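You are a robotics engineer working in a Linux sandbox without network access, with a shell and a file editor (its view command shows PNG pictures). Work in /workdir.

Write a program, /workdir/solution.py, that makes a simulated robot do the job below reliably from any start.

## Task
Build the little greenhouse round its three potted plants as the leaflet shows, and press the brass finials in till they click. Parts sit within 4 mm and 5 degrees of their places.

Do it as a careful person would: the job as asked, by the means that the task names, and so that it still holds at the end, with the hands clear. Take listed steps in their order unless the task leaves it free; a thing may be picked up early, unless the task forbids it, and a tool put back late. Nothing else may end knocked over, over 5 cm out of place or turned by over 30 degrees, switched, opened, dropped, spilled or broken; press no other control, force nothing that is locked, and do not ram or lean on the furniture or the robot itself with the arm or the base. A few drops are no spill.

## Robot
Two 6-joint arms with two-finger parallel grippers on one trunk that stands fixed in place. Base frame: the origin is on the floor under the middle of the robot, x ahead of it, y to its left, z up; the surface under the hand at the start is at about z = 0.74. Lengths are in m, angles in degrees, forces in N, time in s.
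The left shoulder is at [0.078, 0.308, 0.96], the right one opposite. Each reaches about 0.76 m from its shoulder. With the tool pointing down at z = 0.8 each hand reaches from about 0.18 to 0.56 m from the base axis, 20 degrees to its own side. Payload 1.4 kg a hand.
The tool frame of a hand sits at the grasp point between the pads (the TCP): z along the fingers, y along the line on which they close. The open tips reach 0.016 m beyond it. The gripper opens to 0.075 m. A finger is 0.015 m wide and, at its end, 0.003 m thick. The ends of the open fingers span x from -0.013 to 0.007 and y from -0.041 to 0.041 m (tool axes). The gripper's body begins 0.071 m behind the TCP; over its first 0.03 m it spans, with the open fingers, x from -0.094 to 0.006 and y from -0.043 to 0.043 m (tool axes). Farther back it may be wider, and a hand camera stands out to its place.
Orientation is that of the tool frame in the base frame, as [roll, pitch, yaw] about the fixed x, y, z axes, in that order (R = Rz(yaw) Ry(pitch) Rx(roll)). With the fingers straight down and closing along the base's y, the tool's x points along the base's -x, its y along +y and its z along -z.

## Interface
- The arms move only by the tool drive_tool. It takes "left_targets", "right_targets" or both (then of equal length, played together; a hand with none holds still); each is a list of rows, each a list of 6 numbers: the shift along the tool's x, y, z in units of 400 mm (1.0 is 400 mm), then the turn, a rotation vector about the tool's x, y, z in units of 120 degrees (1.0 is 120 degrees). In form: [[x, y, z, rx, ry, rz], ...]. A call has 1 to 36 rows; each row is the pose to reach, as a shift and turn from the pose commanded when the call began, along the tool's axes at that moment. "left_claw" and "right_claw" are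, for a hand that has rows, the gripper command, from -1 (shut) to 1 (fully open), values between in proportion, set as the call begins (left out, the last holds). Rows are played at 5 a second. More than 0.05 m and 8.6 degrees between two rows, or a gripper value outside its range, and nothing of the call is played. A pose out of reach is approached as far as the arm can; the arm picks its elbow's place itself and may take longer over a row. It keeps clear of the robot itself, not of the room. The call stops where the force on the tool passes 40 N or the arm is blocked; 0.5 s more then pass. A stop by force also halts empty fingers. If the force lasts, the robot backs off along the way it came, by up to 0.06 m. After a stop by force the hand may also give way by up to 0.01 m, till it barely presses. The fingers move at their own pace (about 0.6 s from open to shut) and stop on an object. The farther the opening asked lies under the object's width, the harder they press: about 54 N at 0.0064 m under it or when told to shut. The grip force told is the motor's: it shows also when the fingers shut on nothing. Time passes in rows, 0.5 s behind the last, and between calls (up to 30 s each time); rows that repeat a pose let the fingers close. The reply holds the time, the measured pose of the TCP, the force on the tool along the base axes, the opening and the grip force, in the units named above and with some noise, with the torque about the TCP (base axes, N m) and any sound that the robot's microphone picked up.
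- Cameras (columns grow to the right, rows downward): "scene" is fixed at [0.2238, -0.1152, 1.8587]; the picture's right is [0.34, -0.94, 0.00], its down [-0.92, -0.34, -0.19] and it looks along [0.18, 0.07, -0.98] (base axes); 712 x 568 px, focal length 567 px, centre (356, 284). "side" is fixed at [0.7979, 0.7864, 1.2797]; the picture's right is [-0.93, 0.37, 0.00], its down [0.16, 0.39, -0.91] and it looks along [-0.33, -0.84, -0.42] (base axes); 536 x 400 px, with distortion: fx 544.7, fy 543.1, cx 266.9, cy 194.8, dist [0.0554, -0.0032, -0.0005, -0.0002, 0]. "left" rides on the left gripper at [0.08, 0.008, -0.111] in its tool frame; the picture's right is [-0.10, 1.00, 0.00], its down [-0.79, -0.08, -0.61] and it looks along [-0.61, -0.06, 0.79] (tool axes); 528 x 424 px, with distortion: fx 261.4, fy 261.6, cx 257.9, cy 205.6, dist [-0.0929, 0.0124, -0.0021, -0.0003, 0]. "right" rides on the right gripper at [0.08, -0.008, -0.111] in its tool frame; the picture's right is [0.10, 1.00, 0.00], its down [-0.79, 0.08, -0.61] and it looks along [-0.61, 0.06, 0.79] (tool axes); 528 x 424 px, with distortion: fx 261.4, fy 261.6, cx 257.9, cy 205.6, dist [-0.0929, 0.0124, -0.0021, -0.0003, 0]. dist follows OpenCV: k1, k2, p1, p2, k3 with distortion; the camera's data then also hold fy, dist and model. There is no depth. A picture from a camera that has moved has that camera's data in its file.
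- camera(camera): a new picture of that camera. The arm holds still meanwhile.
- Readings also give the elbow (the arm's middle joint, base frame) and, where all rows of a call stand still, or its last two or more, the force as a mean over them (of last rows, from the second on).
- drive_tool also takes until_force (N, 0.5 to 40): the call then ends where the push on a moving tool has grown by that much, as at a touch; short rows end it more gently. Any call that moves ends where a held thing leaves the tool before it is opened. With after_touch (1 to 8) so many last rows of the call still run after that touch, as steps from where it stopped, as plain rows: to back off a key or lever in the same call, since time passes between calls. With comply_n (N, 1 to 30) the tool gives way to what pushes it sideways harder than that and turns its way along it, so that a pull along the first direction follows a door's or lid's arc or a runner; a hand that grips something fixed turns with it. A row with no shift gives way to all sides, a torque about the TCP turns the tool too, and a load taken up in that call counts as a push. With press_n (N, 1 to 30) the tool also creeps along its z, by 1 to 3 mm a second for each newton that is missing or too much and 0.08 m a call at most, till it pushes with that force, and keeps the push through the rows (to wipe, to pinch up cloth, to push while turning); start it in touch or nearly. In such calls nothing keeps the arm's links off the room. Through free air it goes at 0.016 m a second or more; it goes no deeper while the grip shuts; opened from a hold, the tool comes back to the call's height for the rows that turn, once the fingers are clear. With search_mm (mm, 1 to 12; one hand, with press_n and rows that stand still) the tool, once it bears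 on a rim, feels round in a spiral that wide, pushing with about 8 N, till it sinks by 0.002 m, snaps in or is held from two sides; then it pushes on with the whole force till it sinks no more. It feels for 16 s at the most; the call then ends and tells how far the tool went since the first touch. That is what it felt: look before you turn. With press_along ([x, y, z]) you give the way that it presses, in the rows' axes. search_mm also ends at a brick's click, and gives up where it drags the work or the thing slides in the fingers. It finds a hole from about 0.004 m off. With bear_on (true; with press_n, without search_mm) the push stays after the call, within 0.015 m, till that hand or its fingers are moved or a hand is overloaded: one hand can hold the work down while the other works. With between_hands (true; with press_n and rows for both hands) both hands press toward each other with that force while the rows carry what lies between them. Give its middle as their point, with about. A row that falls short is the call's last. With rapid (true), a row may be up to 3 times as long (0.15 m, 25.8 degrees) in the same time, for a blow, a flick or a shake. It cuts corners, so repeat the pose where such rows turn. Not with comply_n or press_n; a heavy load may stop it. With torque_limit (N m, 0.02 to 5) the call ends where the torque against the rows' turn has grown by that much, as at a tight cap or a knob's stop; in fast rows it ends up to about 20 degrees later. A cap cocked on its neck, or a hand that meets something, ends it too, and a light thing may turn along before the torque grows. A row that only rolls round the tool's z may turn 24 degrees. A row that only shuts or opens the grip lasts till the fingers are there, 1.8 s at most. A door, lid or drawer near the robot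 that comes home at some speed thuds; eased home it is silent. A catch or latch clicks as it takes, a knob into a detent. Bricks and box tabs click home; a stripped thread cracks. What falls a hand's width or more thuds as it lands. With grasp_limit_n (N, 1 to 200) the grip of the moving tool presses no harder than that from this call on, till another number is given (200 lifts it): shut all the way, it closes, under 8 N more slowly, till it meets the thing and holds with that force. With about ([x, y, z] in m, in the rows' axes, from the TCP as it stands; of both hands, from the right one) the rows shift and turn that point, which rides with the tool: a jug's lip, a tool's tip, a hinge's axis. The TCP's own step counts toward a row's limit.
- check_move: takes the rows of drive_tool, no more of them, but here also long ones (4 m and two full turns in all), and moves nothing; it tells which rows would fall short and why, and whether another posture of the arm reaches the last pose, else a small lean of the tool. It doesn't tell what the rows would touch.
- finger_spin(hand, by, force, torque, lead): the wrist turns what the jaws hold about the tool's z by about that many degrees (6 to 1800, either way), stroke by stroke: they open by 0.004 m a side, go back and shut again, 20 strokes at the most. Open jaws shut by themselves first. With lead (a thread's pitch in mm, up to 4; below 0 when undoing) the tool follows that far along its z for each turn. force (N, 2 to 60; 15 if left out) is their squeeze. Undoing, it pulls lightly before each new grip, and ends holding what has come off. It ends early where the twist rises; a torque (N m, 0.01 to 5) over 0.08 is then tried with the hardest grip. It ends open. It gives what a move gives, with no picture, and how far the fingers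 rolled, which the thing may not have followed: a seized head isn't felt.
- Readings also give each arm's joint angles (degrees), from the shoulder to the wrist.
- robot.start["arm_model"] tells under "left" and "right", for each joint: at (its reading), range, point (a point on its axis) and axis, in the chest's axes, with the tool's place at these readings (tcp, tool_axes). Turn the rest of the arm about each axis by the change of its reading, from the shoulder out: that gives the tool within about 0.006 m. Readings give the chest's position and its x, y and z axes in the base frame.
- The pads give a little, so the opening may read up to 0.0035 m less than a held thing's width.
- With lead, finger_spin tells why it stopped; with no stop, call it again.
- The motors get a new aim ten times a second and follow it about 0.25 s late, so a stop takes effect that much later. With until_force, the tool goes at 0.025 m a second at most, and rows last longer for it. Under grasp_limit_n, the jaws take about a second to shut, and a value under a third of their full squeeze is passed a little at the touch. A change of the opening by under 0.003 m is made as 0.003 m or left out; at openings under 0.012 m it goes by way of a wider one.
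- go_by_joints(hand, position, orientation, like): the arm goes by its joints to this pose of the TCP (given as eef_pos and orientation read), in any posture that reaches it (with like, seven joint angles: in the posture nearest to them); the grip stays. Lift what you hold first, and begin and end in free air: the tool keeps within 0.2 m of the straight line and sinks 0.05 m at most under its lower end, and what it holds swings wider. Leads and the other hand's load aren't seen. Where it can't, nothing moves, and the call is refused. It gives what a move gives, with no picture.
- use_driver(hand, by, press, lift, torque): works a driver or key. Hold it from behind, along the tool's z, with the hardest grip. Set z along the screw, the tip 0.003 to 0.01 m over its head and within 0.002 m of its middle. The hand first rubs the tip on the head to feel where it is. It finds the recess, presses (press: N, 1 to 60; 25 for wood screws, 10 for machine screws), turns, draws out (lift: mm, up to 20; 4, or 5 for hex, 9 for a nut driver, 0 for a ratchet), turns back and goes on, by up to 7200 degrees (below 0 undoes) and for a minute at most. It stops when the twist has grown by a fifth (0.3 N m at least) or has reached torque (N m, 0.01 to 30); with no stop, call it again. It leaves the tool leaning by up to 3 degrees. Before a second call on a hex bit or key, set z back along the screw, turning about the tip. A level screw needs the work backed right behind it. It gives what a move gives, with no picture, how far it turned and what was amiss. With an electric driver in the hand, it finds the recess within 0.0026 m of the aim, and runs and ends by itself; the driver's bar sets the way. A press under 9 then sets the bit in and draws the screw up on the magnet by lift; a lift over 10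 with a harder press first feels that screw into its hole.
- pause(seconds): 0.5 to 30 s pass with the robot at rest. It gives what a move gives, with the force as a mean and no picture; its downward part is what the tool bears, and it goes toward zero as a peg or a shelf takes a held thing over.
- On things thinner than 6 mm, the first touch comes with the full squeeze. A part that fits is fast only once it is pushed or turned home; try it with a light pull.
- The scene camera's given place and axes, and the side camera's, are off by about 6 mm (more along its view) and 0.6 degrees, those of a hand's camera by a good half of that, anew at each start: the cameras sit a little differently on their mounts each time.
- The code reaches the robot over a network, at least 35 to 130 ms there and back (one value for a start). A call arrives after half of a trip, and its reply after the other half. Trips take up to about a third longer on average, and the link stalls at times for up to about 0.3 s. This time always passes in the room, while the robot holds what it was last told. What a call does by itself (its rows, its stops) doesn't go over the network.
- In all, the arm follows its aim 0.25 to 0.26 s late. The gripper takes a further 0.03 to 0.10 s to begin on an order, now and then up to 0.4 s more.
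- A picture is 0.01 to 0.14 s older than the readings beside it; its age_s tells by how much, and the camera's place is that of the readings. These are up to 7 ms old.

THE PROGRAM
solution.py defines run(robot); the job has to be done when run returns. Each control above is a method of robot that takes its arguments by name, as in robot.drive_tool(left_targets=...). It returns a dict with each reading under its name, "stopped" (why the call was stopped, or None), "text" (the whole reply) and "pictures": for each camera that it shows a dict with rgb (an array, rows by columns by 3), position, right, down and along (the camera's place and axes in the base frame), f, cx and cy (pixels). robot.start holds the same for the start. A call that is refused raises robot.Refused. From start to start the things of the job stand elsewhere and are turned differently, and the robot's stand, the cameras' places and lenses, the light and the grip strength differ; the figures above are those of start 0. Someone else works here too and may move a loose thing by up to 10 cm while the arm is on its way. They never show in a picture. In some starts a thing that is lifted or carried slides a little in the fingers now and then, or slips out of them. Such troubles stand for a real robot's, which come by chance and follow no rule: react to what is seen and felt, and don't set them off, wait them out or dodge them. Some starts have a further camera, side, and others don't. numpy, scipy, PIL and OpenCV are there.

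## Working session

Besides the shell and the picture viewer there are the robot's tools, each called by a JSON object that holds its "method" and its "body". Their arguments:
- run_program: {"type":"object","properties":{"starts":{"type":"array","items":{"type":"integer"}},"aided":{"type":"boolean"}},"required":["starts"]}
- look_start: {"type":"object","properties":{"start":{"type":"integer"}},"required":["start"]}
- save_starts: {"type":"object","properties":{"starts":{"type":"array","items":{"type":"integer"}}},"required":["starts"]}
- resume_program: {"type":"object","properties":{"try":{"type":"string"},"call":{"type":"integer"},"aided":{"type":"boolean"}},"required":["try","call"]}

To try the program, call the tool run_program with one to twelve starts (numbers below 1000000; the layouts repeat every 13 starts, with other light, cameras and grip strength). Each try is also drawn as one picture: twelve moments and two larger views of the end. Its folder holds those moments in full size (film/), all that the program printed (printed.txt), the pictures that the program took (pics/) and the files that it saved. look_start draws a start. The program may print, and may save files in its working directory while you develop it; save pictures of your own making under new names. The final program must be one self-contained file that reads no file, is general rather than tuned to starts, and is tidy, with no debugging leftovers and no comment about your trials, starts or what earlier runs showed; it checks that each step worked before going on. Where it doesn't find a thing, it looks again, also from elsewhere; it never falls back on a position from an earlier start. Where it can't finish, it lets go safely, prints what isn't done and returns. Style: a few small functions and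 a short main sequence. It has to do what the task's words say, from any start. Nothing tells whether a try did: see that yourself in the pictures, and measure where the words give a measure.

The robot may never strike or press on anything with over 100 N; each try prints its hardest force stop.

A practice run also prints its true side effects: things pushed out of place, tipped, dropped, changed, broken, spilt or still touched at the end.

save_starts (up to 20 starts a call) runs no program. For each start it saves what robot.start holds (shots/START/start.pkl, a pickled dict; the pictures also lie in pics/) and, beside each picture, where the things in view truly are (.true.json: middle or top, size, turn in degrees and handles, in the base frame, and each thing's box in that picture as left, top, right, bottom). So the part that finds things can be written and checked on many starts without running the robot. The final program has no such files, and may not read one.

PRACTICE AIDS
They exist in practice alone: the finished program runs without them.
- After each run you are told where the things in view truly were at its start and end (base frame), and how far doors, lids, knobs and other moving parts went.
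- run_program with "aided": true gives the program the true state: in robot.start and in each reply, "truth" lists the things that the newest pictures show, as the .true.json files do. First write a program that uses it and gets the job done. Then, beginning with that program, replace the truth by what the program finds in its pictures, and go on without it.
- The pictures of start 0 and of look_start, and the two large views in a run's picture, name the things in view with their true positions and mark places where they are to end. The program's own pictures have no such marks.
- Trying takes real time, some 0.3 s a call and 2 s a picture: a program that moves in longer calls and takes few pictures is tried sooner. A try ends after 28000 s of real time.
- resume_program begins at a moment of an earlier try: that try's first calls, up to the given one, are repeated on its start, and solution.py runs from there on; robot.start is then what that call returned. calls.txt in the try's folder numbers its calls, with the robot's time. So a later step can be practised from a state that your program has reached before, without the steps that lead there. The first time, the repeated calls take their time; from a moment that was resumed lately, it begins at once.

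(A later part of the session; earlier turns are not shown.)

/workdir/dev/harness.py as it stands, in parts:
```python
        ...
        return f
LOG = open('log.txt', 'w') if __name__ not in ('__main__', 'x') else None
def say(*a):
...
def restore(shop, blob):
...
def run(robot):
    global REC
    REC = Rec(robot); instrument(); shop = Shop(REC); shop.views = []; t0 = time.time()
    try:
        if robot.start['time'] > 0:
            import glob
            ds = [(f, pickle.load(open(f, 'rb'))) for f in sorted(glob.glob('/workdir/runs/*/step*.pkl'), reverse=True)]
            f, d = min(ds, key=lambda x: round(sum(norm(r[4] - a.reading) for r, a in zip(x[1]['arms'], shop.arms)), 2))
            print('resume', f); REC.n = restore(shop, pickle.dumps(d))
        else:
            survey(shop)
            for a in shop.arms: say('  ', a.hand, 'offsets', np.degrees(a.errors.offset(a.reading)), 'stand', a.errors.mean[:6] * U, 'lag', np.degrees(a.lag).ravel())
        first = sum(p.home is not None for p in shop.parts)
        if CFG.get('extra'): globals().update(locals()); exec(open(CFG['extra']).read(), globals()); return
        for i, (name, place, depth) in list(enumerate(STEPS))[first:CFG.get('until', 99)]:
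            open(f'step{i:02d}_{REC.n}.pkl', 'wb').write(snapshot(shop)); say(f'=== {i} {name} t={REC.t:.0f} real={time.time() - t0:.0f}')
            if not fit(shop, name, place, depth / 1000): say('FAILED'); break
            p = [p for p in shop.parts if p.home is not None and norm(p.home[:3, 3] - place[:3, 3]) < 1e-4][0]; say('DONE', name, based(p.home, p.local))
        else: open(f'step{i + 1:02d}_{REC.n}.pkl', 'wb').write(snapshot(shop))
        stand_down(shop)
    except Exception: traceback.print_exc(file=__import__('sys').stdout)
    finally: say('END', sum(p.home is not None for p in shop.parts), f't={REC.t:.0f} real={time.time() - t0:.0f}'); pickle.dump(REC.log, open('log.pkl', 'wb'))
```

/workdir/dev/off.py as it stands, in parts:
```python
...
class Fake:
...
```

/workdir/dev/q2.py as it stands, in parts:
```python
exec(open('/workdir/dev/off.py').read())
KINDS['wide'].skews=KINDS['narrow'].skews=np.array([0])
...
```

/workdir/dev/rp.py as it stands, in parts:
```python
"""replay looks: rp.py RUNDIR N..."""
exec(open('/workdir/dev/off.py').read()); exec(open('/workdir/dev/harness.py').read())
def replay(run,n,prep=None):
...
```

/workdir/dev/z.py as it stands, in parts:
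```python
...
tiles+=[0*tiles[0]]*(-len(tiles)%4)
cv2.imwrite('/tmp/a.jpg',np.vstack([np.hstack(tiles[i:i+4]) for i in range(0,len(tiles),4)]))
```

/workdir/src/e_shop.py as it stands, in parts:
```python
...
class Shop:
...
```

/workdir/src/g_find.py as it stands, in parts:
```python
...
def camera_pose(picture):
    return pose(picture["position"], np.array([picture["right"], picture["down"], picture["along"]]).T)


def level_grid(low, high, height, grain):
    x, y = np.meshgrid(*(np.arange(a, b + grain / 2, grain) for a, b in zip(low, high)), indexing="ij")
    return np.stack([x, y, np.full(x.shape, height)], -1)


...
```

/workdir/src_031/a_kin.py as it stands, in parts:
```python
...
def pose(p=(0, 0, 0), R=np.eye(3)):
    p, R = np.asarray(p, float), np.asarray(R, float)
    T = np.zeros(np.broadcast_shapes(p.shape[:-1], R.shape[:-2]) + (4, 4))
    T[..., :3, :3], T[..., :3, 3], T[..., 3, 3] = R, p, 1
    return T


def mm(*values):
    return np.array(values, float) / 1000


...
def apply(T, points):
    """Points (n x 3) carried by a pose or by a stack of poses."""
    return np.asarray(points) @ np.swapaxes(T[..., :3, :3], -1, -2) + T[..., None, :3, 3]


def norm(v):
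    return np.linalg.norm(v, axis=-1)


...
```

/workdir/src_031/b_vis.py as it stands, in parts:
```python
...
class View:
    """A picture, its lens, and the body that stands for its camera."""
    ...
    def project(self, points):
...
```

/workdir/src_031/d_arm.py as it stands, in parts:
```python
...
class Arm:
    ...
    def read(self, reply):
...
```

```bash
cd /workdir && sed -n 1,30p src/b_vis.py; sed -n '/^class View/,$p' src/b_vis.py
```

```text
# ---------------------------------------------------------------- solid models and fitting them to pictures

COLOURS = dict(white=(205, 205, 196), mat=(94, 128, 107), wood=(178, 140, 92), table=(135, 110, 85), hole=(45, 38, 30),
               frame=(48, 60, 56), brass=(150, 120, 55), grey=(150, 148, 148), finger=(45, 46, 50), blue=(68, 102, 155),
               red=(155, 97, 67), yellow=(188, 172, 78), glass=(1, 1, 1), unknown=(130, 120, 105), paper=(165, 160, 150),
               clutter=(1, 1, 1), aloe=(52, 76, 44), moss=(82, 132, 54), houseleek=(95, 99, 88))
MATERIAL = {name: i for i, name in enumerate(COLOURS)}  # from clutter on, things whose outlines are of no use


def tones(rgb):
    """Colour as log brightness (played down, since shade changes it) and two log colour ratios."""
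    r, g, b = np.moveaxis(np.log(np.asarray(rgb, np.float32) + 12), -1, 0)
    return np.stack([0.15 * (r + g + b), r - g, 0.7 * (b - 0.5 * (r + g))], -1)


TONES = tones(list(COLOURS.values()))


class Shape:
    """A union of convex solids, each a (lower outline, upper outline, material) in mm. Glass is felt but not seen."""

    def __init__(self, solids):
        planes, edges = [], []
        for a, b, material in solids:
            a, b = a / 1000, b / 1000
            a2, b2 = np.roll(a, -1, 0), np.roll(b, -1, 0)
            normals = unit(np.vstack([np.cross(b2 - a, b - a2), np.cross(a, a2).sum(0), np.cross(b, b2).sum(0)]))
            points = np.vstack([a, a[0], b[0]])
class View:
    """A picture, its lens, and the body that stands for its camera."""

    def __init__(self, picture, eye):
        self.eye, self.lost = eye, False
        self.rgb = cv2.GaussianBlur(picture["rgb"].astype(np.float32), (0, 0), 0.6)
        self.tones = tones(self.rgb)
        self.focal = np.array([picture["f"], picture.get("fy", picture["f"])])
        self.centre = np.array([picture["cx"], picture["cy"]]) - 0.5
        self.dist = np.array(picture.get("dist", np.zeros(5)), float)
        self.size = np.array(self.rgb.shape[1::-1])

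    def project(self, points):
        T = self.eye.pose
        c = (points - T[:3, 3]) @ T[:3, :3]
        x, y = np.moveaxis(c[..., :2] / np.maximum(c[..., 2:], 1e-4), -1, 0)
        k1, k2, p1, p2, _ = self.dist
        r2 = np.minimum(x * x + y * y, 3)
        radial = 1 + r2 * (k1 + k2 * r2)
        x, y = np.clip(x, -3, 3), np.clip(y, -3, 3)
        bent = [x * radial + 2 * p1 * x * y + p2 * (r2 + 2 * x * x), y * radial + p1 * (r2 + 2 * y * y) + 2 * p2 * x * y]
        return np.stack(bent, -1) * self.focal + self.centre

    def rays(self, uv):
        flat = ((np.asarray(uv, float) - self.centre) / self.focal).reshape(-1, 1, 2)
        rays = np.c_[cv2.undistortPoints(flat, np.eye(3), self.dist)[:, 0], np.ones(len(flat))]
        return rays / np.linalg.norm(rays, axis=1, keepdims=True) @ self.eye.pose[:3, :3].T

    def inside(self, uv, border=4):
        return np.all((uv > border) & (uv < self.size - 1 - border), -1)


class Outline:
    """Points on the edges of a body that a view should show, with the change of tone expected across them."""

    def __init__(self, view, body, scene, spacing=4.0):
        self.view, self.body = view, body
        T, origin, edges = body.pose, view.eye.pose[:3, 3], body.shape.edges
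        ends = apply(T, edges)
        span = ends[:, 1] - ends[:, 0]
        part = np.clip(((origin - ends[:, 0]) * span).sum(1) / np.maximum((span * span).sum(1), 1e-12), 0, 1)
        distance = np.linalg.norm(ends[:, 0] + part[:, None] * span - origin, axis=1)
        count = np.minimum(np.linalg.norm(span, axis=1) / distance * view.focal[0] / spacing + 0.75, 120).astype(int)
        edge = np.repeat(np.arange(len(edges)), count)
        along = (np.arange(len(edge)) - np.repeat(np.cumsum(count) - count, count) + 0.5) / count[edge]
        points = ends[edge, 0] + along[:, None] * span[edge]
        uv = view.project(points)
        tangent = view.project(points + span[edge] * (0.25 / count[edge])[:, None]) - uv
        length = np.linalg.norm(tangent, axis=1)
        keep = view.inside(uv) & (length > spacing / 20)
        points, uv = points[keep], uv[keep]
        normal = tangent[keep, ::-1] * (-1, 1) / length[keep, None]
        keep, change, sure = self.visible(points, uv, normal, scene) if len(uv) else (np.zeros(0, bool), np.zeros((0, 3)), np.zeros(0))
        self.points, self.normal = apply(inv(T), points[keep]), normal[keep]
        self.change, self.sure = change[keep], sure[keep]
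        self.share = 1 / np.maximum(0.5 * (norm(uv[keep, None] - uv[keep]) < 0.9 * spacing).sum(1), 1)
        self.worth = self.sure * self.share
        self.leeway = np.clip(0.0006 * view.focal[0] / norm(points[keep] - origin), 1.2, 2.0)

    def visible(self, points, uv, normal, scene):
        view, origin = self.view, self.view.eye.pose[:3, 3]
        distance = np.linalg.norm(points - origin, axis=1)
        rays = (points - origin) / distance[:, None]
        aside = view.rays(uv + normal) - view.rays(uv)
        both = np.vstack([rays - 0.25 * aside, rays + 0.25 * aside])
        depth, material, facing = (a.reshape(2, len(uv), *a.shape[1:]) for a in cast(scene, origin, both))
        near = np.minimum(depth, 9) - distance
        off_plane = np.abs(near * (facing * rays).sum(2))
        own = (off_plane < 0.0017 * distance) & (np.abs(near) < 0.06 * distance)
        keep = own.any(0) & (own | (near > 0)).all(0)
        keep &= np.all(material < MATERIAL["clutter"], 0)
        alike = material[0] == material[1]
        keep &= ~alike | ((facing[0] * facing[1]).sum(1) < 0.8) | (off_plane.max(0) > 0.003)
        tone = TONES[material]
        tone[..., 0] += 0.13 * facing[..., 2]
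        change = tone[1] - tone[0]
        size = np.linalg.norm(change, axis=1)
        sure = np.where(alike, 0.3, np.where(np.any(material >= MATERIAL["unknown"], 0), 0.5, 1)) * np.clip(size / 0.25, 0.1, 1)
        return keep, change / np.maximum(size, 1e-6)[:, None], sure

    def thinned(self, every):
        few = copy.copy(self)
        for name in ("points", "normal", "change", "sure", "worth"):
            setattr(few, name, getattr(self, name)[::every])
        return few

    def pixels(self):
        return self.view.project(apply(self.body.pose, self.points))

    def likeness(self, uv):
        """How much the picture looks like each edge at the pixels given for it (points x tries x 2)."""
        step = 1.5 * self.normal[:, None]
        change = sample(self.view.tones, uv + step) - sample(self.view.tones, uv - step)
        size = np.linalg.norm(change, axis=2)
        agree = np.maximum((change * self.change[:, None]).sum(2), 0)
        sure = self.sure[:, None]
        return (sure * agree + (1 - sure) * 0.4 * size) / (size + 0.12)

    def measure(self, reach):
        """Where the picture has each edge, in pixels along its normal, and the weight of that finding."""
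        uv, n = self.pixels(), self.normal[:, None]
        offsets = np.arange(-reach - 1, reach + 1.01, 0.5)
        line = uv[:, None] + offsets[:, None] * n
        colour = sum(sample(self.view.rgb, line + k * n[..., ::-1] * (1, -1)) for k in (-1.2, 0, 1.2)) / 3
        slope = np.linalg.norm(colour[:, 2:] - colour[:, :-2], axis=2)
        before, here, after = slope[:, :-2], slope[:, 1:-1], slope[:, 2:]
        score = self.likeness(line[:, 2:-2]) * ((here >= before) & (here > after)) * here / (here + 3)
        best = (score * np.exp(-(offsets[2:-2] / reach) ** 2)).argmax(1)
        a, b, c, score = (v[np.arange(len(uv)), best] for v in (before, here, after, score))
        found = offsets[2:-2][best] + 0.25 * np.clip((c - a) / np.maximum(2 * b - a - c, 1e-6), -1, 1)
        self.target = (uv * self.normal).sum(1) + found
        self.found, self.weight = score > 0.2, self.share * score ** 2

    def misses(self):
        return self.target - (self.pixels() * self.normal).sum(1)

    def motion(self, free):
        """Pixel motion of the points for a small shift and turn of each free body (points x 2 x unknowns)."""
        points = apply(self.body.pose, self.points)
        uv = self.view.project(points)
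        by_shift = np.stack([self.view.project(points + 1e-5 * e) - uv for e in np.eye(3)], -1) / 1e-5
        columns = np.zeros((len(uv), 2, 6 * len(free)))
        for i, body in enumerate(free):
            sign = int(self.body.hangs_on(body)) - int(self.view.eye.hangs_on(body))
            if sign:
                T = body.pose
                by_turn = np.cross((points - T[:3, 3])[:, None], by_shift)
                columns[..., 6 * i:6 * i + 6] = sign * np.concatenate([by_shift @ T[:3, :3], by_turn @ T[:3, :3]], 2)
        return columns


def support(lines):
    """The share of some outlines that the pictures bear out."""
    for o in lines:
        o.measure(2.0)
    good = sum(o.worth @ ((np.abs(o.misses()) < o.leeway) & o.found) for o in lines)
    return good / (sum(o.worth.sum() for o in lines) + 2)


def outlines(views, bodies, scene, spacing=4.0):
    found = [Outline(view, body, scene, spacing) for view in views for body in bodies]
    return [o for o in found if len(o.points) > 2]


def rough_fit(body, lines, unsure=None):
    """Try poses on a grid within the body's doubt, along the motions that show most, and keep the best."""
    if not lines:
        return
    root = np.linalg.cholesky(body.doubt if unsure is None else unsure)
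    motions = [o.motion([body]) @ root for o in lines]
    across = np.vstack([np.einsum("ni,nij->nj", o.normal, m) * np.sqrt(o.worth)[:, None] for o, m in zip(lines, motions)])
    _, spread, modes = np.linalg.svd(across / np.sqrt(sum(o.worth.sum() for o in lines)), full_matrices=False)
    every = 1 + sum(len(o.points) for o in lines) // 250
    some, best = [(o.thinned(every), m[::every]) for o, m in zip(lines, motions)], np.zeros((1, 6))
    for group, width, most, keep in (((0, 1, 2), 3.0, 11, 40), ((0, 1, 2), 0.18, 2, 6), ((3, 4), 3.0, 8, 3), ((0, 1, 2), 0.5, 3, 1)):
        if max(group) < len(spread):
            steps = [np.linspace(-width, width, 2 * int(min(width * spread[k] / 0.7, most)) + 1) * (width * spread[k] > 0.7) for k in group]
            tries = (best[:, None] + np.stack(np.meshgrid(*steps), -1).reshape(-1, len(group)) @ modes[list(group)]).reshape(-1, 6)
            score = sum(o.likeness(o.pixels()[:, None] + (m @ tries.T).transpose(0, 2, 1)).T @ o.worth for o, m in some)
            best = tries[np.argsort(score * (0.008 * (tries ** 2).sum(1) - 1))[:keep]]
    body.local = body.local @ nudge(root @ best[0])


def fine_fit(free, lines, reaches=(4.0, 3.0, 2.0)):
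    """Robust least squares on the edges and the doubts; gives the covariance that is left."""
    prior = np.zeros((6 * len(free),) * 2)
    for i, body in enumerate(free):
        prior[6 * i:6 * i + 6, 6 * i:6 * i + 6] = np.linalg.inv(body.doubt)
    for reach in reaches:
        for o in lines:
            o.measure(reach)
        slopes = [np.einsum("ni,nij->nj", o.normal, o.motion(free)) for o in lines]
        for scale in (reach / 2, reach / 3, reach / 4):
            H, g = prior.copy(), -prior @ np.concatenate([twist_of(inv(b.expected) @ b.local) for b in free])
            for o, J in zip(lines, slopes):
                miss = o.misses()
                w = o.weight / (1 + (miss / scale) ** 2) * 1.5
                H += J.T @ (J * w[:, None])
                g += J.T @ (miss * w)
            step = np.linalg.solve(H, g)
            for i, body in enumerate(free):
                body.local = body.local @ nudge(step[6 * i:6 * i + 6])
    return np.linalg.inv(H)


def refind(body, riders, views, scene, unsure):
    """Search widely for a body that may have slid. What is found counts only if the pictures bear it out clearly better."""
    known, lines = dict(vars(body)), outlines(views, riders, scene, 6)
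    before = support(lines)
    body.put(body.parent, body.local, unsure)
    rough_fit(body, lines)
    for reach in (4.0, 2.0):
        lines = outlines(views, riders, scene, 6)
        fine_fit([body], lines, (reach,))
    if support(lines) > before + 0.1:
        body.put(body.parent, body.local, unsure / 16)
    else:
        vars(body).update(known)
```

```bash
cd /workdir && cat > dev/q3.py <<'EOF'
"""rectified top views of the saved search pictures: q3.py RUN N x0 x1 y0 y1 ..."""
exec(open('/workdir/dev/off.py').read()); exec(open('/workdir/dev/harness.py').read())
def load(run,n):
    run=glob.glob('/workdir/runs/'+run+'*')[0]
    blob,eye,p=pickle.load(open(f'{run}/search{n:04d}.pkl','rb'));shop=Shop(Fake(1));restore(shop,blob);p['rgb']=cv2.imdecode(p['rgb'],1)
    if 'scene' in eye: v=View(p,shop.overhead)
    else: v=View(p,min(shop.arms,key=lambda a:norm(a.eye.pose[:3,3]-p['position'])).eye)
    v.raw=p['rgb'];return shop,v
def top(shop,v,x0,x1,y0,y1,g):
    G=level_grid(mm(x0,y0),mm(x1,y1),0.003,g/1000)[::-1,::-1];uv=v.project(apply(shop.mat.pose,G)).astype(np.float32)
    return cv2.remap(v.raw[...,::-1].copy(),uv[...,0],uv[...,1],cv2.INTER_CUBIC)
if __name__=='__main__' and len(sys.argv)>1 and sys.argv[0].endswith('q3.py'):
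    box=eval(sys.argv[1]);ims=[]
    for a in sys.argv[2:]:
        r,n=a.split(':');shop,v=load(r,int(n));im=top(shop,v,*box);cv2.putText(im,a,(5,20),0,.6,(0,255,255),2);ims.append(im)
    ims+=[0*ims[0]]*(len(ims)%2)
    cv2.imwrite('/tmp/a.jpg',np.vstack([np.hstack(ims[i:i+2]) for i in range(0,len(ims),2)]))
EOF
python dev/q3.py "(-290,170,0,520,0.7)" 032_start47:39 032_start51:39 032_start47:1359 032_start47:43
```

```text
(no output)
```

View /tmp/a.jpg

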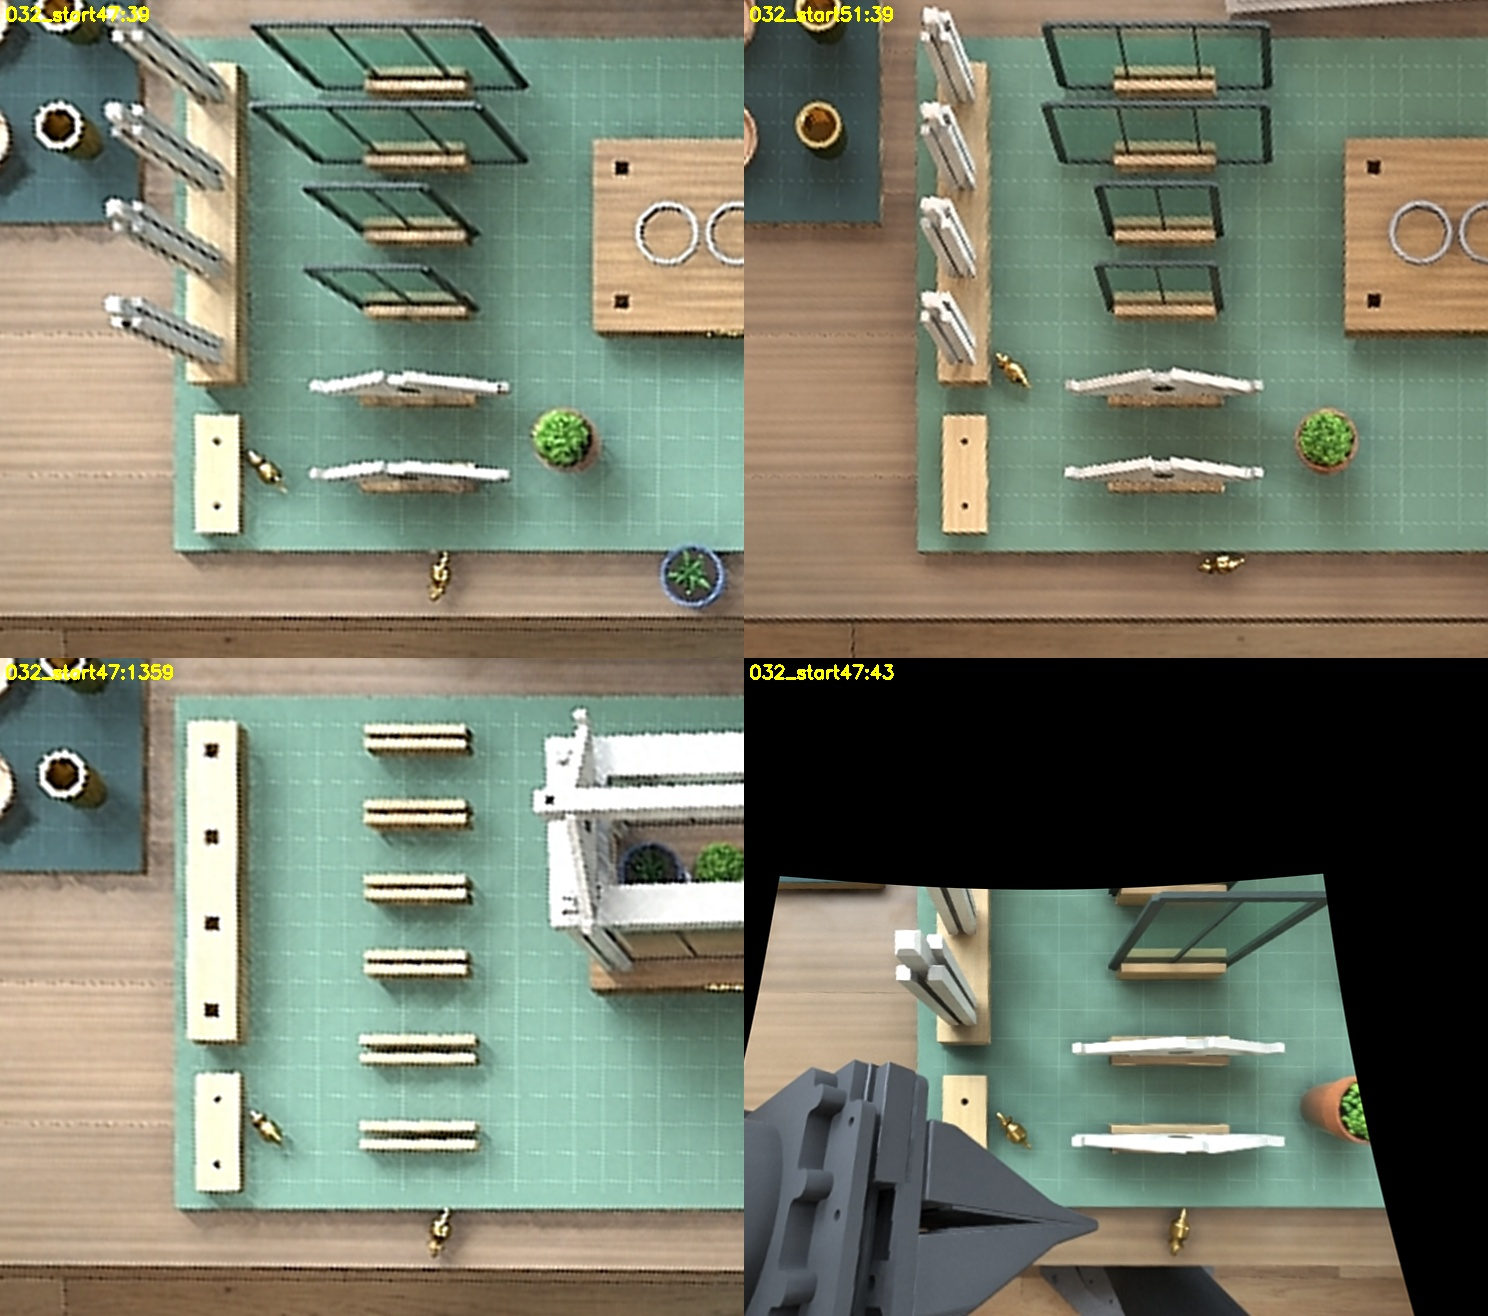

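```bash
cd /workdir; cp -r src src_032; wc -l src/*.py; cat src/h_work.py src/i_main.py
```

```text
   128 src/a_kin.py
   328 src/b_vis.py
   214 src/c_shapes.py
   296 src/d_arm.py
   307 src/e_shop.py
   257 src/f_plan.py
   220 src/g_find.py
   498 src/h_work.py
    21 src/i_main.py
  2269 total


# ---------------------------------------------------------------- taking, passing and setting parts

HOVER, CATCH = 0.007, 0.002


def raised(T, height):
    return pose(height * Z) @ T


def held_grip(arm):
    return Grips(inv(arm.held.local)[None], np.array([arm.held.width]), np.zeros(1))


def attach(arm, part, grip):
    """Hang a part on the hand that has shut on it. The pads centre it and turn it square."""
    slip = twist_of(inv(arm.body.pose) @ part.pose @ grip.taken()[0]) * (1, 0, 1, 0, 1, 0)
    part.put(arm.body, nudge(slip) @ inv(grip.poses[0]), doubt(1.2, 1.5))
    arm.held, part.width, part.home, part.plain = part, grip.widths[0], None, 0.0


def reach_round(shop, arm, part, grip, way, eyes):
    """Bring the open fingers round a part, looking again at each stage."""
    target = lambda distance: pose(distance * way) @ part.pose @ grip.taken()[0]
    for distance in (STANDOFF, 0.012, 0.0):
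        for _ in range(2):
            if arm.room(arm.ik(target(distance))) < 0 or not arm.line(target(distance)):
                raise Trouble(f"the {part.name} is out of reach")
            if distance == 0:
                arm.settle(target(0), PADS, (0.0012, 0.0018, 0.035))
                break
            if not shop.look(eyes, part) and part.due > 25 and distance == STANDOFF and part.hangs_on(shop.mat):
                raise Trouble(f"the {part.name} no longer shows")
            if norm(arm.misses(target(distance), PADS))[0] < 0.004:
                break
    if norm(arm.misses(target(0), PADS))[0] > 0.004:
        raise Trouble(f"the fingers do not get round the {part.name}")


def shut(shop, arm, grip):
    """Shut the fingers. If what they meet is not as wide as it should be, open them again and say False."""
    width, skew = grip.widths[0], abs(grip.skews[0])
    arm.grip(0.0, 12 if skew else 200)
    if max(width - 0.004, 0.0009) < arm.opening < width + 0.003 + 0.0004 * skew:
        return True
    arm.grip(max(grip.opening()[0], min(arm.opening + 0.01, OPEN)))
    shop.draw_off(arm)
    return False


def lift(shop, arm, start):
    """Draw the held part straight up from a tool pose. If it jams in its rack, set it back rather than drag the rack along."""
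    part, T, aside = arm.held, highest(shop, arm, start, (0.05, 0.04, 0.032)), 0 * Z
    for _ in range(3):
        arm.follow(arm.ik(pose(aside + np.linspace(0 * Z, (T - start)[:3, 3], 8)) @ start))
        miss = arm.misses(T, PADS)[0]
        if miss[2] < 0.014:
            return arm.grip(0.0)
        aside = aside + miss * (1, 1, 0)
    arm.line(start, 0.005, free=False)
    let_go(shop, arm)
    part.unsettle(5, 4)
    raise Trouble(f"the {part.name} is stuck")


def take(shop, part, arm, grip, way):
    """Pick a part up, unless it turns out to lie so differently that the grip has to be chosen anew."""
    opening, before = grip.opening()[0], part.pose
    starts = arm.ik(pose(np.array([[0.03], [0.015], [0]]) * unit(way + Z) + STANDOFF * way) @ part.pose @ grip.taken()[0])
    gaps = np.where(arm.room(starts) > 2, shop.gaps(arm, starts, opening, shop.standing()), -1)
    shop.go(arm, starts[np.minimum(gaps, 0.015).argmax()], opening)
    if not (shop.look([arm], part) or shop.look([arm], part)):
        shop.forget(part)
        raise Trouble(f"the {part.name} is not where it was seen")
    if norm(apply(part.pose, part.kind.feet) - apply(before, part.kind.feet)).max() > 0.008:
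        return
    reach_round(shop, arm, part, grip, way, [arm])
    start = arm.body.pose
    if not shut(shop, arm, grip):
        shop.forget(part)
        raise Trouble(f"the fingers have missed the {part.name}")
    attach(arm, part, grip)
    lift(shop, arm, start)


def let_go(shop, arm):
    part, arm.held = arm.held, None
    arm.relax()
    arm.grip(min(part.width + 0.011, OPEN))
    part.put(shop.mat, inv(shop.mat.pose) @ part.pose, doubt(1.5, 2))
    shop.draw_off(arm)


def fitting_pose(shop, part, goal, depth, height):
    """The pose of a part at some height over its goal on the base, moved as the parts that take it are moved from their places."""
    mates = [p for p in shop.parts if p.home is not None and p.name not in POTS]
    feet, shifts = apply(raised(goal, height), part.kind.feet), []
    for foot, entry in zip(feet, apply(raised(goal, depth), part.kind.feet)):
        gaps = [m.shape.distance(apply(inv(m.home), entry))[0] for m in mates]
        mate = mates[np.argmin(gaps)] if min(gaps, default=1) < 0.012 else None
        shifts.append(apply(mate.local @ inv(mate.home), foot)[0] - foot if mate else 0 * foot)
    middle, shifts = feet.mean(0), np.array(shifts)
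    levers = np.cross(np.eye(3), (feet - middle)[:, None]).transpose(0, 2, 1).reshape(-1, 3)
    tilt = np.linalg.solve(levers.T @ levers + 1e-4 * np.eye(3), levers.T @ shifts.ravel())
    return shop.base.pose @ pose(middle + shifts.mean(0), rot(tilt)) @ pose(-middle) @ raised(goal, height)


def clicked(shop):
    return "snap" in shop.heard or "click" in shop.heard


def press(shop, arm, eyes, tool):
    """Push the held part straight down, harder each time, till it clicks. Failing that, line it up anew and push again."""
    part = arm.held
    for most in (14, 20, 26):
        for force in np.linspace(6, most, 4):
            if clicked(shop) or not arm.push(force, part.feet(), 0.12 * (force > 12)):
                break
            if height_left(arm, tool(0), part.feet()) < -0.005 - 0.0005 * force:
                break
        arm.relax()
        if clicked(shop) or norm(arm.misses(tool(0), part.feet())).max() > 0.008:
            break
        part.unsettle(1.5, 2)
        shop.jolt(2)
        shop.look(eyes, part)
        arm.line(tool(0.001), 0.002, free=False)
    return clicked(shop)


def height_left(arm, T, feet):
    return -arm.misses(T, feet)[:, 2].min()


def astray(arm, T, feet):
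    return norm(arm.misses(T, feet)[:, :2]).max()


def sink(arm, T, feet, within, force, caught=0):
    """Lower the held part to a tool pose in short moves. Where it catches, bear on it with a sway, up to this force."""
    least = height_left(arm, T, feet)
    while (left := height_left(arm, T, feet)) > within and caught <= (3 if force else 1) and astray(arm, T, feet) < 0.008:
        step = min(left, 0.003 if caught else 0.008)
        if caught < 2:
            arm.follow(arm.straight(raised(T, left - step - 0.001 - 0.002 * caught), 0.004), free=False)
        else:
            arm.push(force * (caught - 1) / 2, feet, 0.3)
            arm.relax()
        caught = caught + 1 if least - height_left(arm, T, feet) < step / 3 else 0
        least = min(least, height_left(arm, T, feet))
    return left <= within


def see_held(shop, eyes, part):
    if not (shop.look(eyes, part) or shop.look(eyes, part)):
        raise Trouble(f"the {part.name} does not show in the hand")


def rise(arm, T):
    """Take the held part straight up to the height of a tool pose."""
    arm.line(raised(arm.body.pose, max(arm.misses(T, arm.held.feet())[:, 2].max(), 0)), 0.005, free=False)


def dip_in(shop, arm, eyes, tool, depth, aside):
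    """Line the held part up over an opening and dip it in. False if it meets the rim."""
    part, bite = arm.held, min(depth, 0.005)
    within = (part.kind.leeway, 0.003, 0.022)
    for _ in range(4):
        feet, T = part.feet(), arm.over(pose(aside) @ tool(depth), HOVER)
        if worst(arm.amiss(T, feet, within)[0]) < 1.3:
            break
        near = norm(arm.misses(T, feet)).max() < 0.005
        if arm.settle(T, feet, within) and near:
            break
        see_held(shop, eyes, part)
    feet, T = part.feet(), tool(depth - bite)
    for more in (0, 0.002, 0.005, 0.009):
        if height_left(arm, T, feet) > bite / 2 and (not more or astray(arm, T, feet) < 0.004):
            arm.dip(more + height_left(arm, T, feet))
    return astray(arm, T, feet) < 0.004 and sink(arm, T, feet, bite / 2, part.kind.force, 2) and astray(arm, T, feet) < 0.004


def enter(shop, arm, eyes, tool, depth):
    """Get the held part started in its opening. Where it meets the rim, lift it and try a little aside."""
    part, bearing, spread = arm.held, shop.random.uniform(0, 360), 0.002 if arm.shunned else 0.001
    for attempt in range(5):
        aside = turn(Z, bearing + 120 * attempt) @ X * spread * (attempt > 1)
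        if all(dip_in(shop, arm, eyes, tool, height, aside) for height in (depth, *part.kind.slots)):
            return True
        rise(arm, tool(depth + HOVER + 0.002))
        part.unsettle(1.5, 2)
        shop.jolt(1.5)
        see_held(shop, eyes, part)
    return False


def lower(shop, arm, eyes, tool, height):
    """Bring a part that has entered its opening down to a height, and see that it has truly got there."""
    part = arm.held
    for _ in range(3):
        sink(arm, tool(height), part.feet(), 0.0012, part.kind.force)
        arm.relax()
        part.unsettle(1.5, 2)
        shop.jolt(1.5)
        shop.look(eyes, part)
        if astray(arm, tool(height), part.feet()) > 0.004:
            return False
        if height_left(arm, tool(height), part.feet()) < 0.0025:
            return True
    return False


def guide_in(shop, arm, eyes, tool, depth, drop):
    """Take the held part from over its opening to where it is let go. A pane may turn in the fingers once it runs in its slots."""
    slots = arm.held.kind.slots
    if not enter(shop, arm, eyes, tool, depth):
        return False
    if slots:
        arm.grip(0.0, 15)
    return all(lower(shop, arm, eyes, tool, height) for height in [0.6 * top for top in slots] + [drop])


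def highest(shop, arm, T, heights):
    """The tool pose raised by the first of these heights that the arm reaches with room to spare."""
    poses = raised(T, np.array(heights)[:, None])
    q = arm.ik(poses)
    easy = (arm.room(q) > 2) & (shop.gaps(arm, q, arm.opening, shop.standing()) > 0.01)
    return poses[easy.argmax() if easy.any() else -1]


def post_watcher(shop, arm, tool, depth):
    """Bring the other hand's camera to where it adds most to the sight of the held part's feet. Gives the arms to look from."""
    part, other = arm.held, shop.other(arm)
    points = np.vstack([apply(tool(depth + h) @ part.local, part.kind.feet) for h in (0, 0.012)] + [apply(tool(depth) @ part.local, part.shape.middle)])
    ghosts = arm.bodies + [b for h in (0, depth / 2) for b in arm.ghost(tool(h))] + arm.ghost(tool(0) @ pose(-STANDOFF * Z))
    judge = lambda ways: 3 * np.log(shop.blur(arm, tool(depth + HOVER), ways))
    return [arm] + [other] * shop.watch(other, points, ghosts, judge=judge)


def pointing(shop, spots, leans):
    """Random tool poses with the shut fingertips at these spots, leaning by so many degrees."""
    spins = turn(Z, shop.random.uniform(0, 360, (2, len(spots))))
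    return pose(spots, spins[0] @ turn(Y, 180 - shop.random.uniform(*leans, len(spots))) @ spins[1]) @ pose(-TIP[0])


def ridge_touch(shop, arm, ridge, tool, depth):
    """A pose on the ridge for the other hand's fingertips: well back from the finial, and with a good sight of it."""
    other, levers = shop.other(arm), shop.random.uniform(0.045, 0.135, 6000)
    end = np.sign(apply(inv(ridge.pose) @ tool(0), arm.held.feet())[0, 1])
    T = pointing(shop, apply(ridge.pose, np.outer(end * (0.076 - levers), Y) + 0.018 * Z), (0, 70))
    ghosts = [b for there in (tool(0), tool(depth + 0.03), tool(0) @ pose(-STANDOFF * Z)) for b in arm.ghost(there)]
    costs = ease_along(other, T, [0.03 * Z, 0.012 * Z], 0.0, shop.standing(), np.zeros(len(T))) + 0.12 / levers + 2 * (1 + T[:, 2, 2])
    ok = np.isfinite(costs)
    gaps = clearance(other.balls(other.ik(T[ok]), 0.0)[0], ghosts)
    costs[ok] += np.where(gaps > 0.012, 100 * (0.03 - gaps), np.inf)
    some = best_few(costs, 24)
    if len(some):
        return inv(ridge.pose) @ T[some[(costs[some] + 2 * np.log(shop.blur(arm, tool(depth + HOVER), other.ik(T[some])))).argmin()]]


def hold_down(shop, arm, tool, depth):
    """Rest the other hand on the ridge, which would see-saw when a finial is pressed into its overhanging end."""
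    other, ridge = shop.other(arm), next(p for p in shop.parts if p.name == "ridge")
    touch = ridge_touch(shop, arm, ridge, tool, depth)
    if touch is None:
        raise Trouble("the other hand can't hold the ridge down")
    shop.go(other, other.ik(raised(ridge.pose @ touch, 0.03)), 0.0)
    for height in (0.014, HOVER):
        shop.look([other, arm], arm.held)
        other.settle(other.over(ridge.pose @ touch, height), TIP, (0.0015, 0.003, 0.1))
    sink(other, raised(ridge.pose @ touch, -0.003), TIP, 0.001, 0)
    other.push(1.5, TIP)
    ridge.unsettle(1.5, 0.5)


def set_in_place(shop, arm, depth, goal, drop):
    """Line the held part up over its place under both cameras, lower it in and let go."""
    part = arm.held
    tool = lambda height: fitting_pose(shop, part, goal, depth, height) @ inv(part.local)
    shop.go(arm, arm.ik(highest(shop, arm, tool(depth), (0.03, 0.022, 0.015))))
    eyes, feet = post_watcher(shop, arm, tool, depth), part.feet()
    part.unsettle(2.5, 3.5)
    see_held(shop, eyes, part)
    if norm(part.feet() - feet).max() > 0.006:
        return
    if part.name == "finial":
        hold_down(shop, arm, tool, depth)
        see_held(shop, eyes, part)
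    inside = guide_in(shop, arm, eyes, tool, depth, CATCH if part.name == "finial" else drop)
    if part.name == "finial":
        inside = clicked(shop) or (inside and press(shop, arm, eyes, tool))
    if not inside:
        rise(arm, tool(depth + 0.015))
        arm.grip(0.0)
        shop.jolt(3)
        raise Trouble(f"the {part.name} does not go in")
    let_go(shop, arm)
    part.put(shop.base, inv(shop.base.pose) @ fitting_pose(shop, part, goal, depth, 0), doubt(1.5, 1.5))
    shop.jolt(1.5)
    if not shop.look(eyes, part):
        shop.forget(part)
        raise Trouble(f"the {part.name} does not show at its place")


def set_down(shop, arm, spot):
    """Lay the held part on a free spot of the mat."""
    part = arm.held
    shop.go(arm, arm.ik(raised(spot, 0.025) @ inv(part.local)))
    part.unsettle(2.5, 3.5)
    shop.look([arm], part)
    T, middle = spot @ inv(part.local), apply(part.local, part.shape.middle)
    arm.line(raised(T, 0.006), free=False)
    sink(arm, T, middle, 0.001, 0)
    if height_left(arm, T, middle) > 0.007:
        arm.line(raised(T, 0.03), free=False)
        raise Trouble(f"something is in the way of laying the {part.name} down")
    let_go(shop, arm)
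    part.put(shop.mat, *lying(part.shape, *apply(part.local, part.shape.middle)[0, :2], (inv(shop.mat.pose) @ spot)[:3, :3]))


def meeting(shop, arm, plan, grip):
    """Joint angles at which an arm offers its part, and those from which the other comes to take it with this grip."""
    part, other = arm.held, shop.other(arm)
    meetings = plan.meetings(arm, 3000)
    takes = meetings @ part.local @ grip.poses[0]
    poses = [(arm, meetings), (arm, meetings @ pose(-0.05 * Z)), (other, takes), (other, takes @ pose(-0.05 * Z))]
    left = np.min([a.room(a.ik(T)) for a, T in poses], 0)
    costs = np.where(left > 4, 6 * norm(arm.ik(meetings) - arm.q) - np.minimum(left, 25) + 8 * arm.qualms(meetings), np.inf)
    costs += np.maximum(np.degrees(np.max([a.ik(T)[:, 2] for a, T in poses], 0)) - 25, 0)  # the robot holds a tightly folded arm back
    if part.name in POTS:
        costs += 200 * (1 - (meetings @ part.local)[:, 2, 2])
    for i in best_few(costs, 60):
        q = np.array([a.ik(T[i]) for a, T in poses])
        gaps = shop.gaps(arm, q[:2], arm.opening, shop.standing()), shop.gaps(other, q[2:], 0.03, shop.standing())
        if np.min(gaps) > 0.025 and shop.gaps(other, q[2:], 0.03, arm.ghost(meetings[i])).min() > 0.008:
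            return q[0], q[3]
    raise Trouble("the hands find no place to meet")


def hand_over(shop, arm, plan, grip):
    """Pass the held part to the other hand."""
    part, other = arm.held, shop.other(arm)
    offer, approach = meeting(shop, arm, plan, grip)
    shop.go(arm, offer)
    shop.go(other, approach, grip.opening()[0])
    part.unsettle(2.5, 3.5)
    shop.look([other, arm], part)
    reach_round(shop, other, part, grip, -other.body.pose[:3, 2], [other, arm])
    if not shut(shop, other, grip):
        raise Trouble(f"the {other.hand} hand has missed the {part.name}")
    opening, arm.held = min(part.width + 0.016, OPEN), None
    attach(other, part, grip)
    arm.grip(opening)
    arm.line(arm.body.pose @ pose(-0.05 * Z))
    shop.park(arm)


# ---------------------------------------------------------------- turning the base, so that the arms reach its far sides

# Shifts (mm) and turns of the base that may help with a step. From the finials on it stands as it stood at first.
STANCES = {"wide": [(-20, 0, 20), (-20, 0, 31), (-20, 0, 42)], "narrow": [(-15, 20, -12), (-15, 20, -22)], "finial": []}
FACES = [(mm(x, 100 * s, 11), -s * Y) for s in BOTH for x in (-50, 0, 50)] + [(mm(66 * s, y, 11), -s * X) for s in BOTH for y in (-80, 0, 80)]
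GYRATION = 0.1


def skid(spot, way):
    """How the base shifts and turns for each length that a spot of it is pushed."""
    lever = np.cross(spot, way) * Z
    return np.r_[way, lever / GYRATION ** 2] / (1 + lever @ lever / GYRATION ** 2)


def shove(shop, spot, inward, way, length):
    """Push a spot on a face of the base with shut fingertips. False if neither hand gets there."""
    base, bodies = shop.base, [b for b in shop.standing() if b is not shop.base]
    touches = pointing(shop, np.tile(spot, (3000, 1)), (15, 55))
    touches = touches[touches[:, :3, 2] @ inward > 0.3]
    T, R, options = base.pose @ touches, base.pose[:3, :3], []
    for arm in shop.arms:
        costs = ease_along(arm, T, [0 * Z, 0.03 * Z - 0.012 * R @ inward], 0.0, bodies, np.zeros(len(T)))
        costs = ease_along(arm, T, [length * R @ way], 0.0, [b for b in bodies if not b.hangs_on(base)], costs)
        costs += 0.3 * norm(arm.ik(T) - arm.q) + 1.5 * (SIDE[arm.hand] * inward[1] > 0)
        options.append((costs.min(), arm, touches[costs.argmin()]))
    cost, arm, touch = min(options, key=lambda o: o[0])
    if cost > 4:
        return False
    shop.go(arm, arm.ik(base.pose @ pose(0.03 * Z - 0.012 * inward) @ touch), 0.0)
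    shop.look([arm])
    arm.line(base.pose @ pose(-0.01 * inward) @ touch, 0.008)
    gone = lambda: (apply(inv(base.pose) @ arm.body.pose, TIP)[0] - spot) @ inward / (way @ inward) + 0.003
    for force in range(1, 13):
        if gone() > length - 0.001:
            break
        arm.line(base.pose @ pose((length - 0.003) * way) @ touch, 0.004, False, arm.torques(force * R @ way, TIP))
    base.put(shop.mat, base.local @ nudge(max(gone(), 0) * skid(spot, way)), sliding(5))
    arm.line(pose(0.005 * Z - 0.015 * R @ inward) @ arm.body.pose, 0.005, False)
    shop.look([arm])
    return True


def move_base(shop, stance):
    """Bring the base to a pose on the mat, stroke by stroke, each the one that does most."""
    weights = np.repeat([1, 0.15], 3)
    for _ in range(20):
        left, strokes = twist_of(inv(shop.base.local) @ stance) * weights, []
        for (spot, inward), slant in itertools.product(FACES, (-25, 0, 25)):
            way = turn(Z, slant) @ inward
            effect = skid(spot, way) * weights
            length = np.clip(effect @ left / (effect @ effect), 0, 0.025)
            strokes.append((norm(left) - norm(left - length * effect), spot, inward, way, length))
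        strokes.sort(key=lambda s: -s[0])
        if norm(left) < 0.013 or not any(shove(shop, *stroke) for gain, *stroke in strokes[:16] if gain > 0.002):
            return


def take_stance(shop, name, place, depth):
    """Turn the base as far as it pays for reaching a place with the arm by the racks."""
    here, options = shop.base.local, []
    for x, y, yaw in [(0, 0, 0)] + STANCES[name]:
        shop.base.local = pose(mm(x, y, 0), turn(Z, yaw))
        reach = Plan(shop, Part(name, shop.mat, place, None), place, depth).worth(shop.arms[0], 0)[1].min(initial=20)
        options.append((reach + 0.04 * abs(yaw) + 0.5 * bool(yaw), shop.base.local))
    shop.base.local, stance = here, min(options, key=lambda o: o[0])[1]
    if not np.allclose(stance, shop.stance):
        move_base(shop, stance)
        shop.stance = stance


# ---------------------------------------------------------------- the steps of the leaflet

def fetch(shop, name, place, depth):
    """Pick up the spare part of a name that is easiest to bring to a place."""
    if not spare(shop, name):
        raise Trouble(f"no {name} is in sight")
    cost, part, *first = min((Plan(shop, part, place, depth).first_grip() for part in spare(shop, name)), key=lambda f: f[0])
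    if not np.isfinite(cost):
        shop.forget(part)
        raise Trouble(f"no grip on the {name} leads to its place")
    take(shop, part, *first)


def carry_on(shop, arm, place, depth):
    """Take the held part one stage nearer to its place."""
    plan = Plan(shop, arm.held, place, depth)
    _, what, how = plan.onward(arm, held_grip(arm))[0]
    if what == "place":
        set_in_place(shop, arm, depth, *how)
    elif what == "pass":
        hand_over(shop, arm, plan, how)
    elif what or not arm.held.kind.slots:
        set_down(shop, arm, how if what else plan.refuge(arm))
    else:
        raise Trouble(f"no way on is found for the {arm.held.name} pane")


def seated(shop, name, place):
    """Whether a part has been seen to sit at this place. It then counts as built in."""
    for part, goal in itertools.product(shop.parts, place @ KINDS[name].turns):
        if part.name == name and part.parent is shop.base and (name != "finial" or clicked(shop)):
            if norm(apply(part.local, part.shape.corners) - apply(goal, part.shape.corners)).max() < 0.0036:
                part.home = goal
                return True
    return False


def fit(shop, name, place, depth):
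    """Do one step of the leaflet, trying again after whatever goes wrong. True if the part sits."""
    shop.berths[len(RACKED):], shop.heard, searches = [(name, shop.base, place)], "", 0
    for arm in shop.arms:
        arm.shunned.clear()
    for _ in range(24):
        try:
            if arm := next((a for a in shop.arms if a.held), None):
                carry_on(shop, arm, place, depth)
            else:
                take_stock(shop, name)
                searches += not spare(shop, name)
                if not seated(shop, name, place):
                    if name in STANCES and not any(p.name == name and p.home is not None for p in shop.parts):
                        take_stance(shop, name, place, depth)
                    fetch(shop, name, place, depth)
        except (Trouble, ValueError, IndexError) as trouble:
            print(f"A setback: {trouble}.")
            for arm in shop.arms:
                arm.shunned.append(arm.body.pose)
        if seated(shop, name, place) or searches == 3:
            break
    return seated(shop, name, place)


def stand_down(shop):
    """Lay down whatever is still held, and take the hands away."""
    for _ in range(4):
        with contextlib.suppress(Trouble):
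            for arm in shop.arms:
                if arm.held:
                    set_down(shop, arm, Plan(shop, arm.held, np.eye(4), 0).refuge(arm))
            return shop.clear_away()


def build(shop):
    """Go through the leaflet in its order, as far as that works. Gives the number of steps that are done."""
    for done, (name, place, depth) in enumerate(STEPS):
        if not fit(shop, name, place, depth / 1000):
            return done
    return len(STEPS)


def run(robot):
    shop, done = Shop(robot), 0
    try:
        survey(shop)
        done = build(shop)
    except Trouble as trouble:
        print(f"Stopped: {trouble}.")
    finally:
        stand_down(shop)
        left = [name for name, _, _ in STEPS[done:]]
        print(f"Not built in: {', '.join(left)}." if left else "The greenhouse is built.")
```

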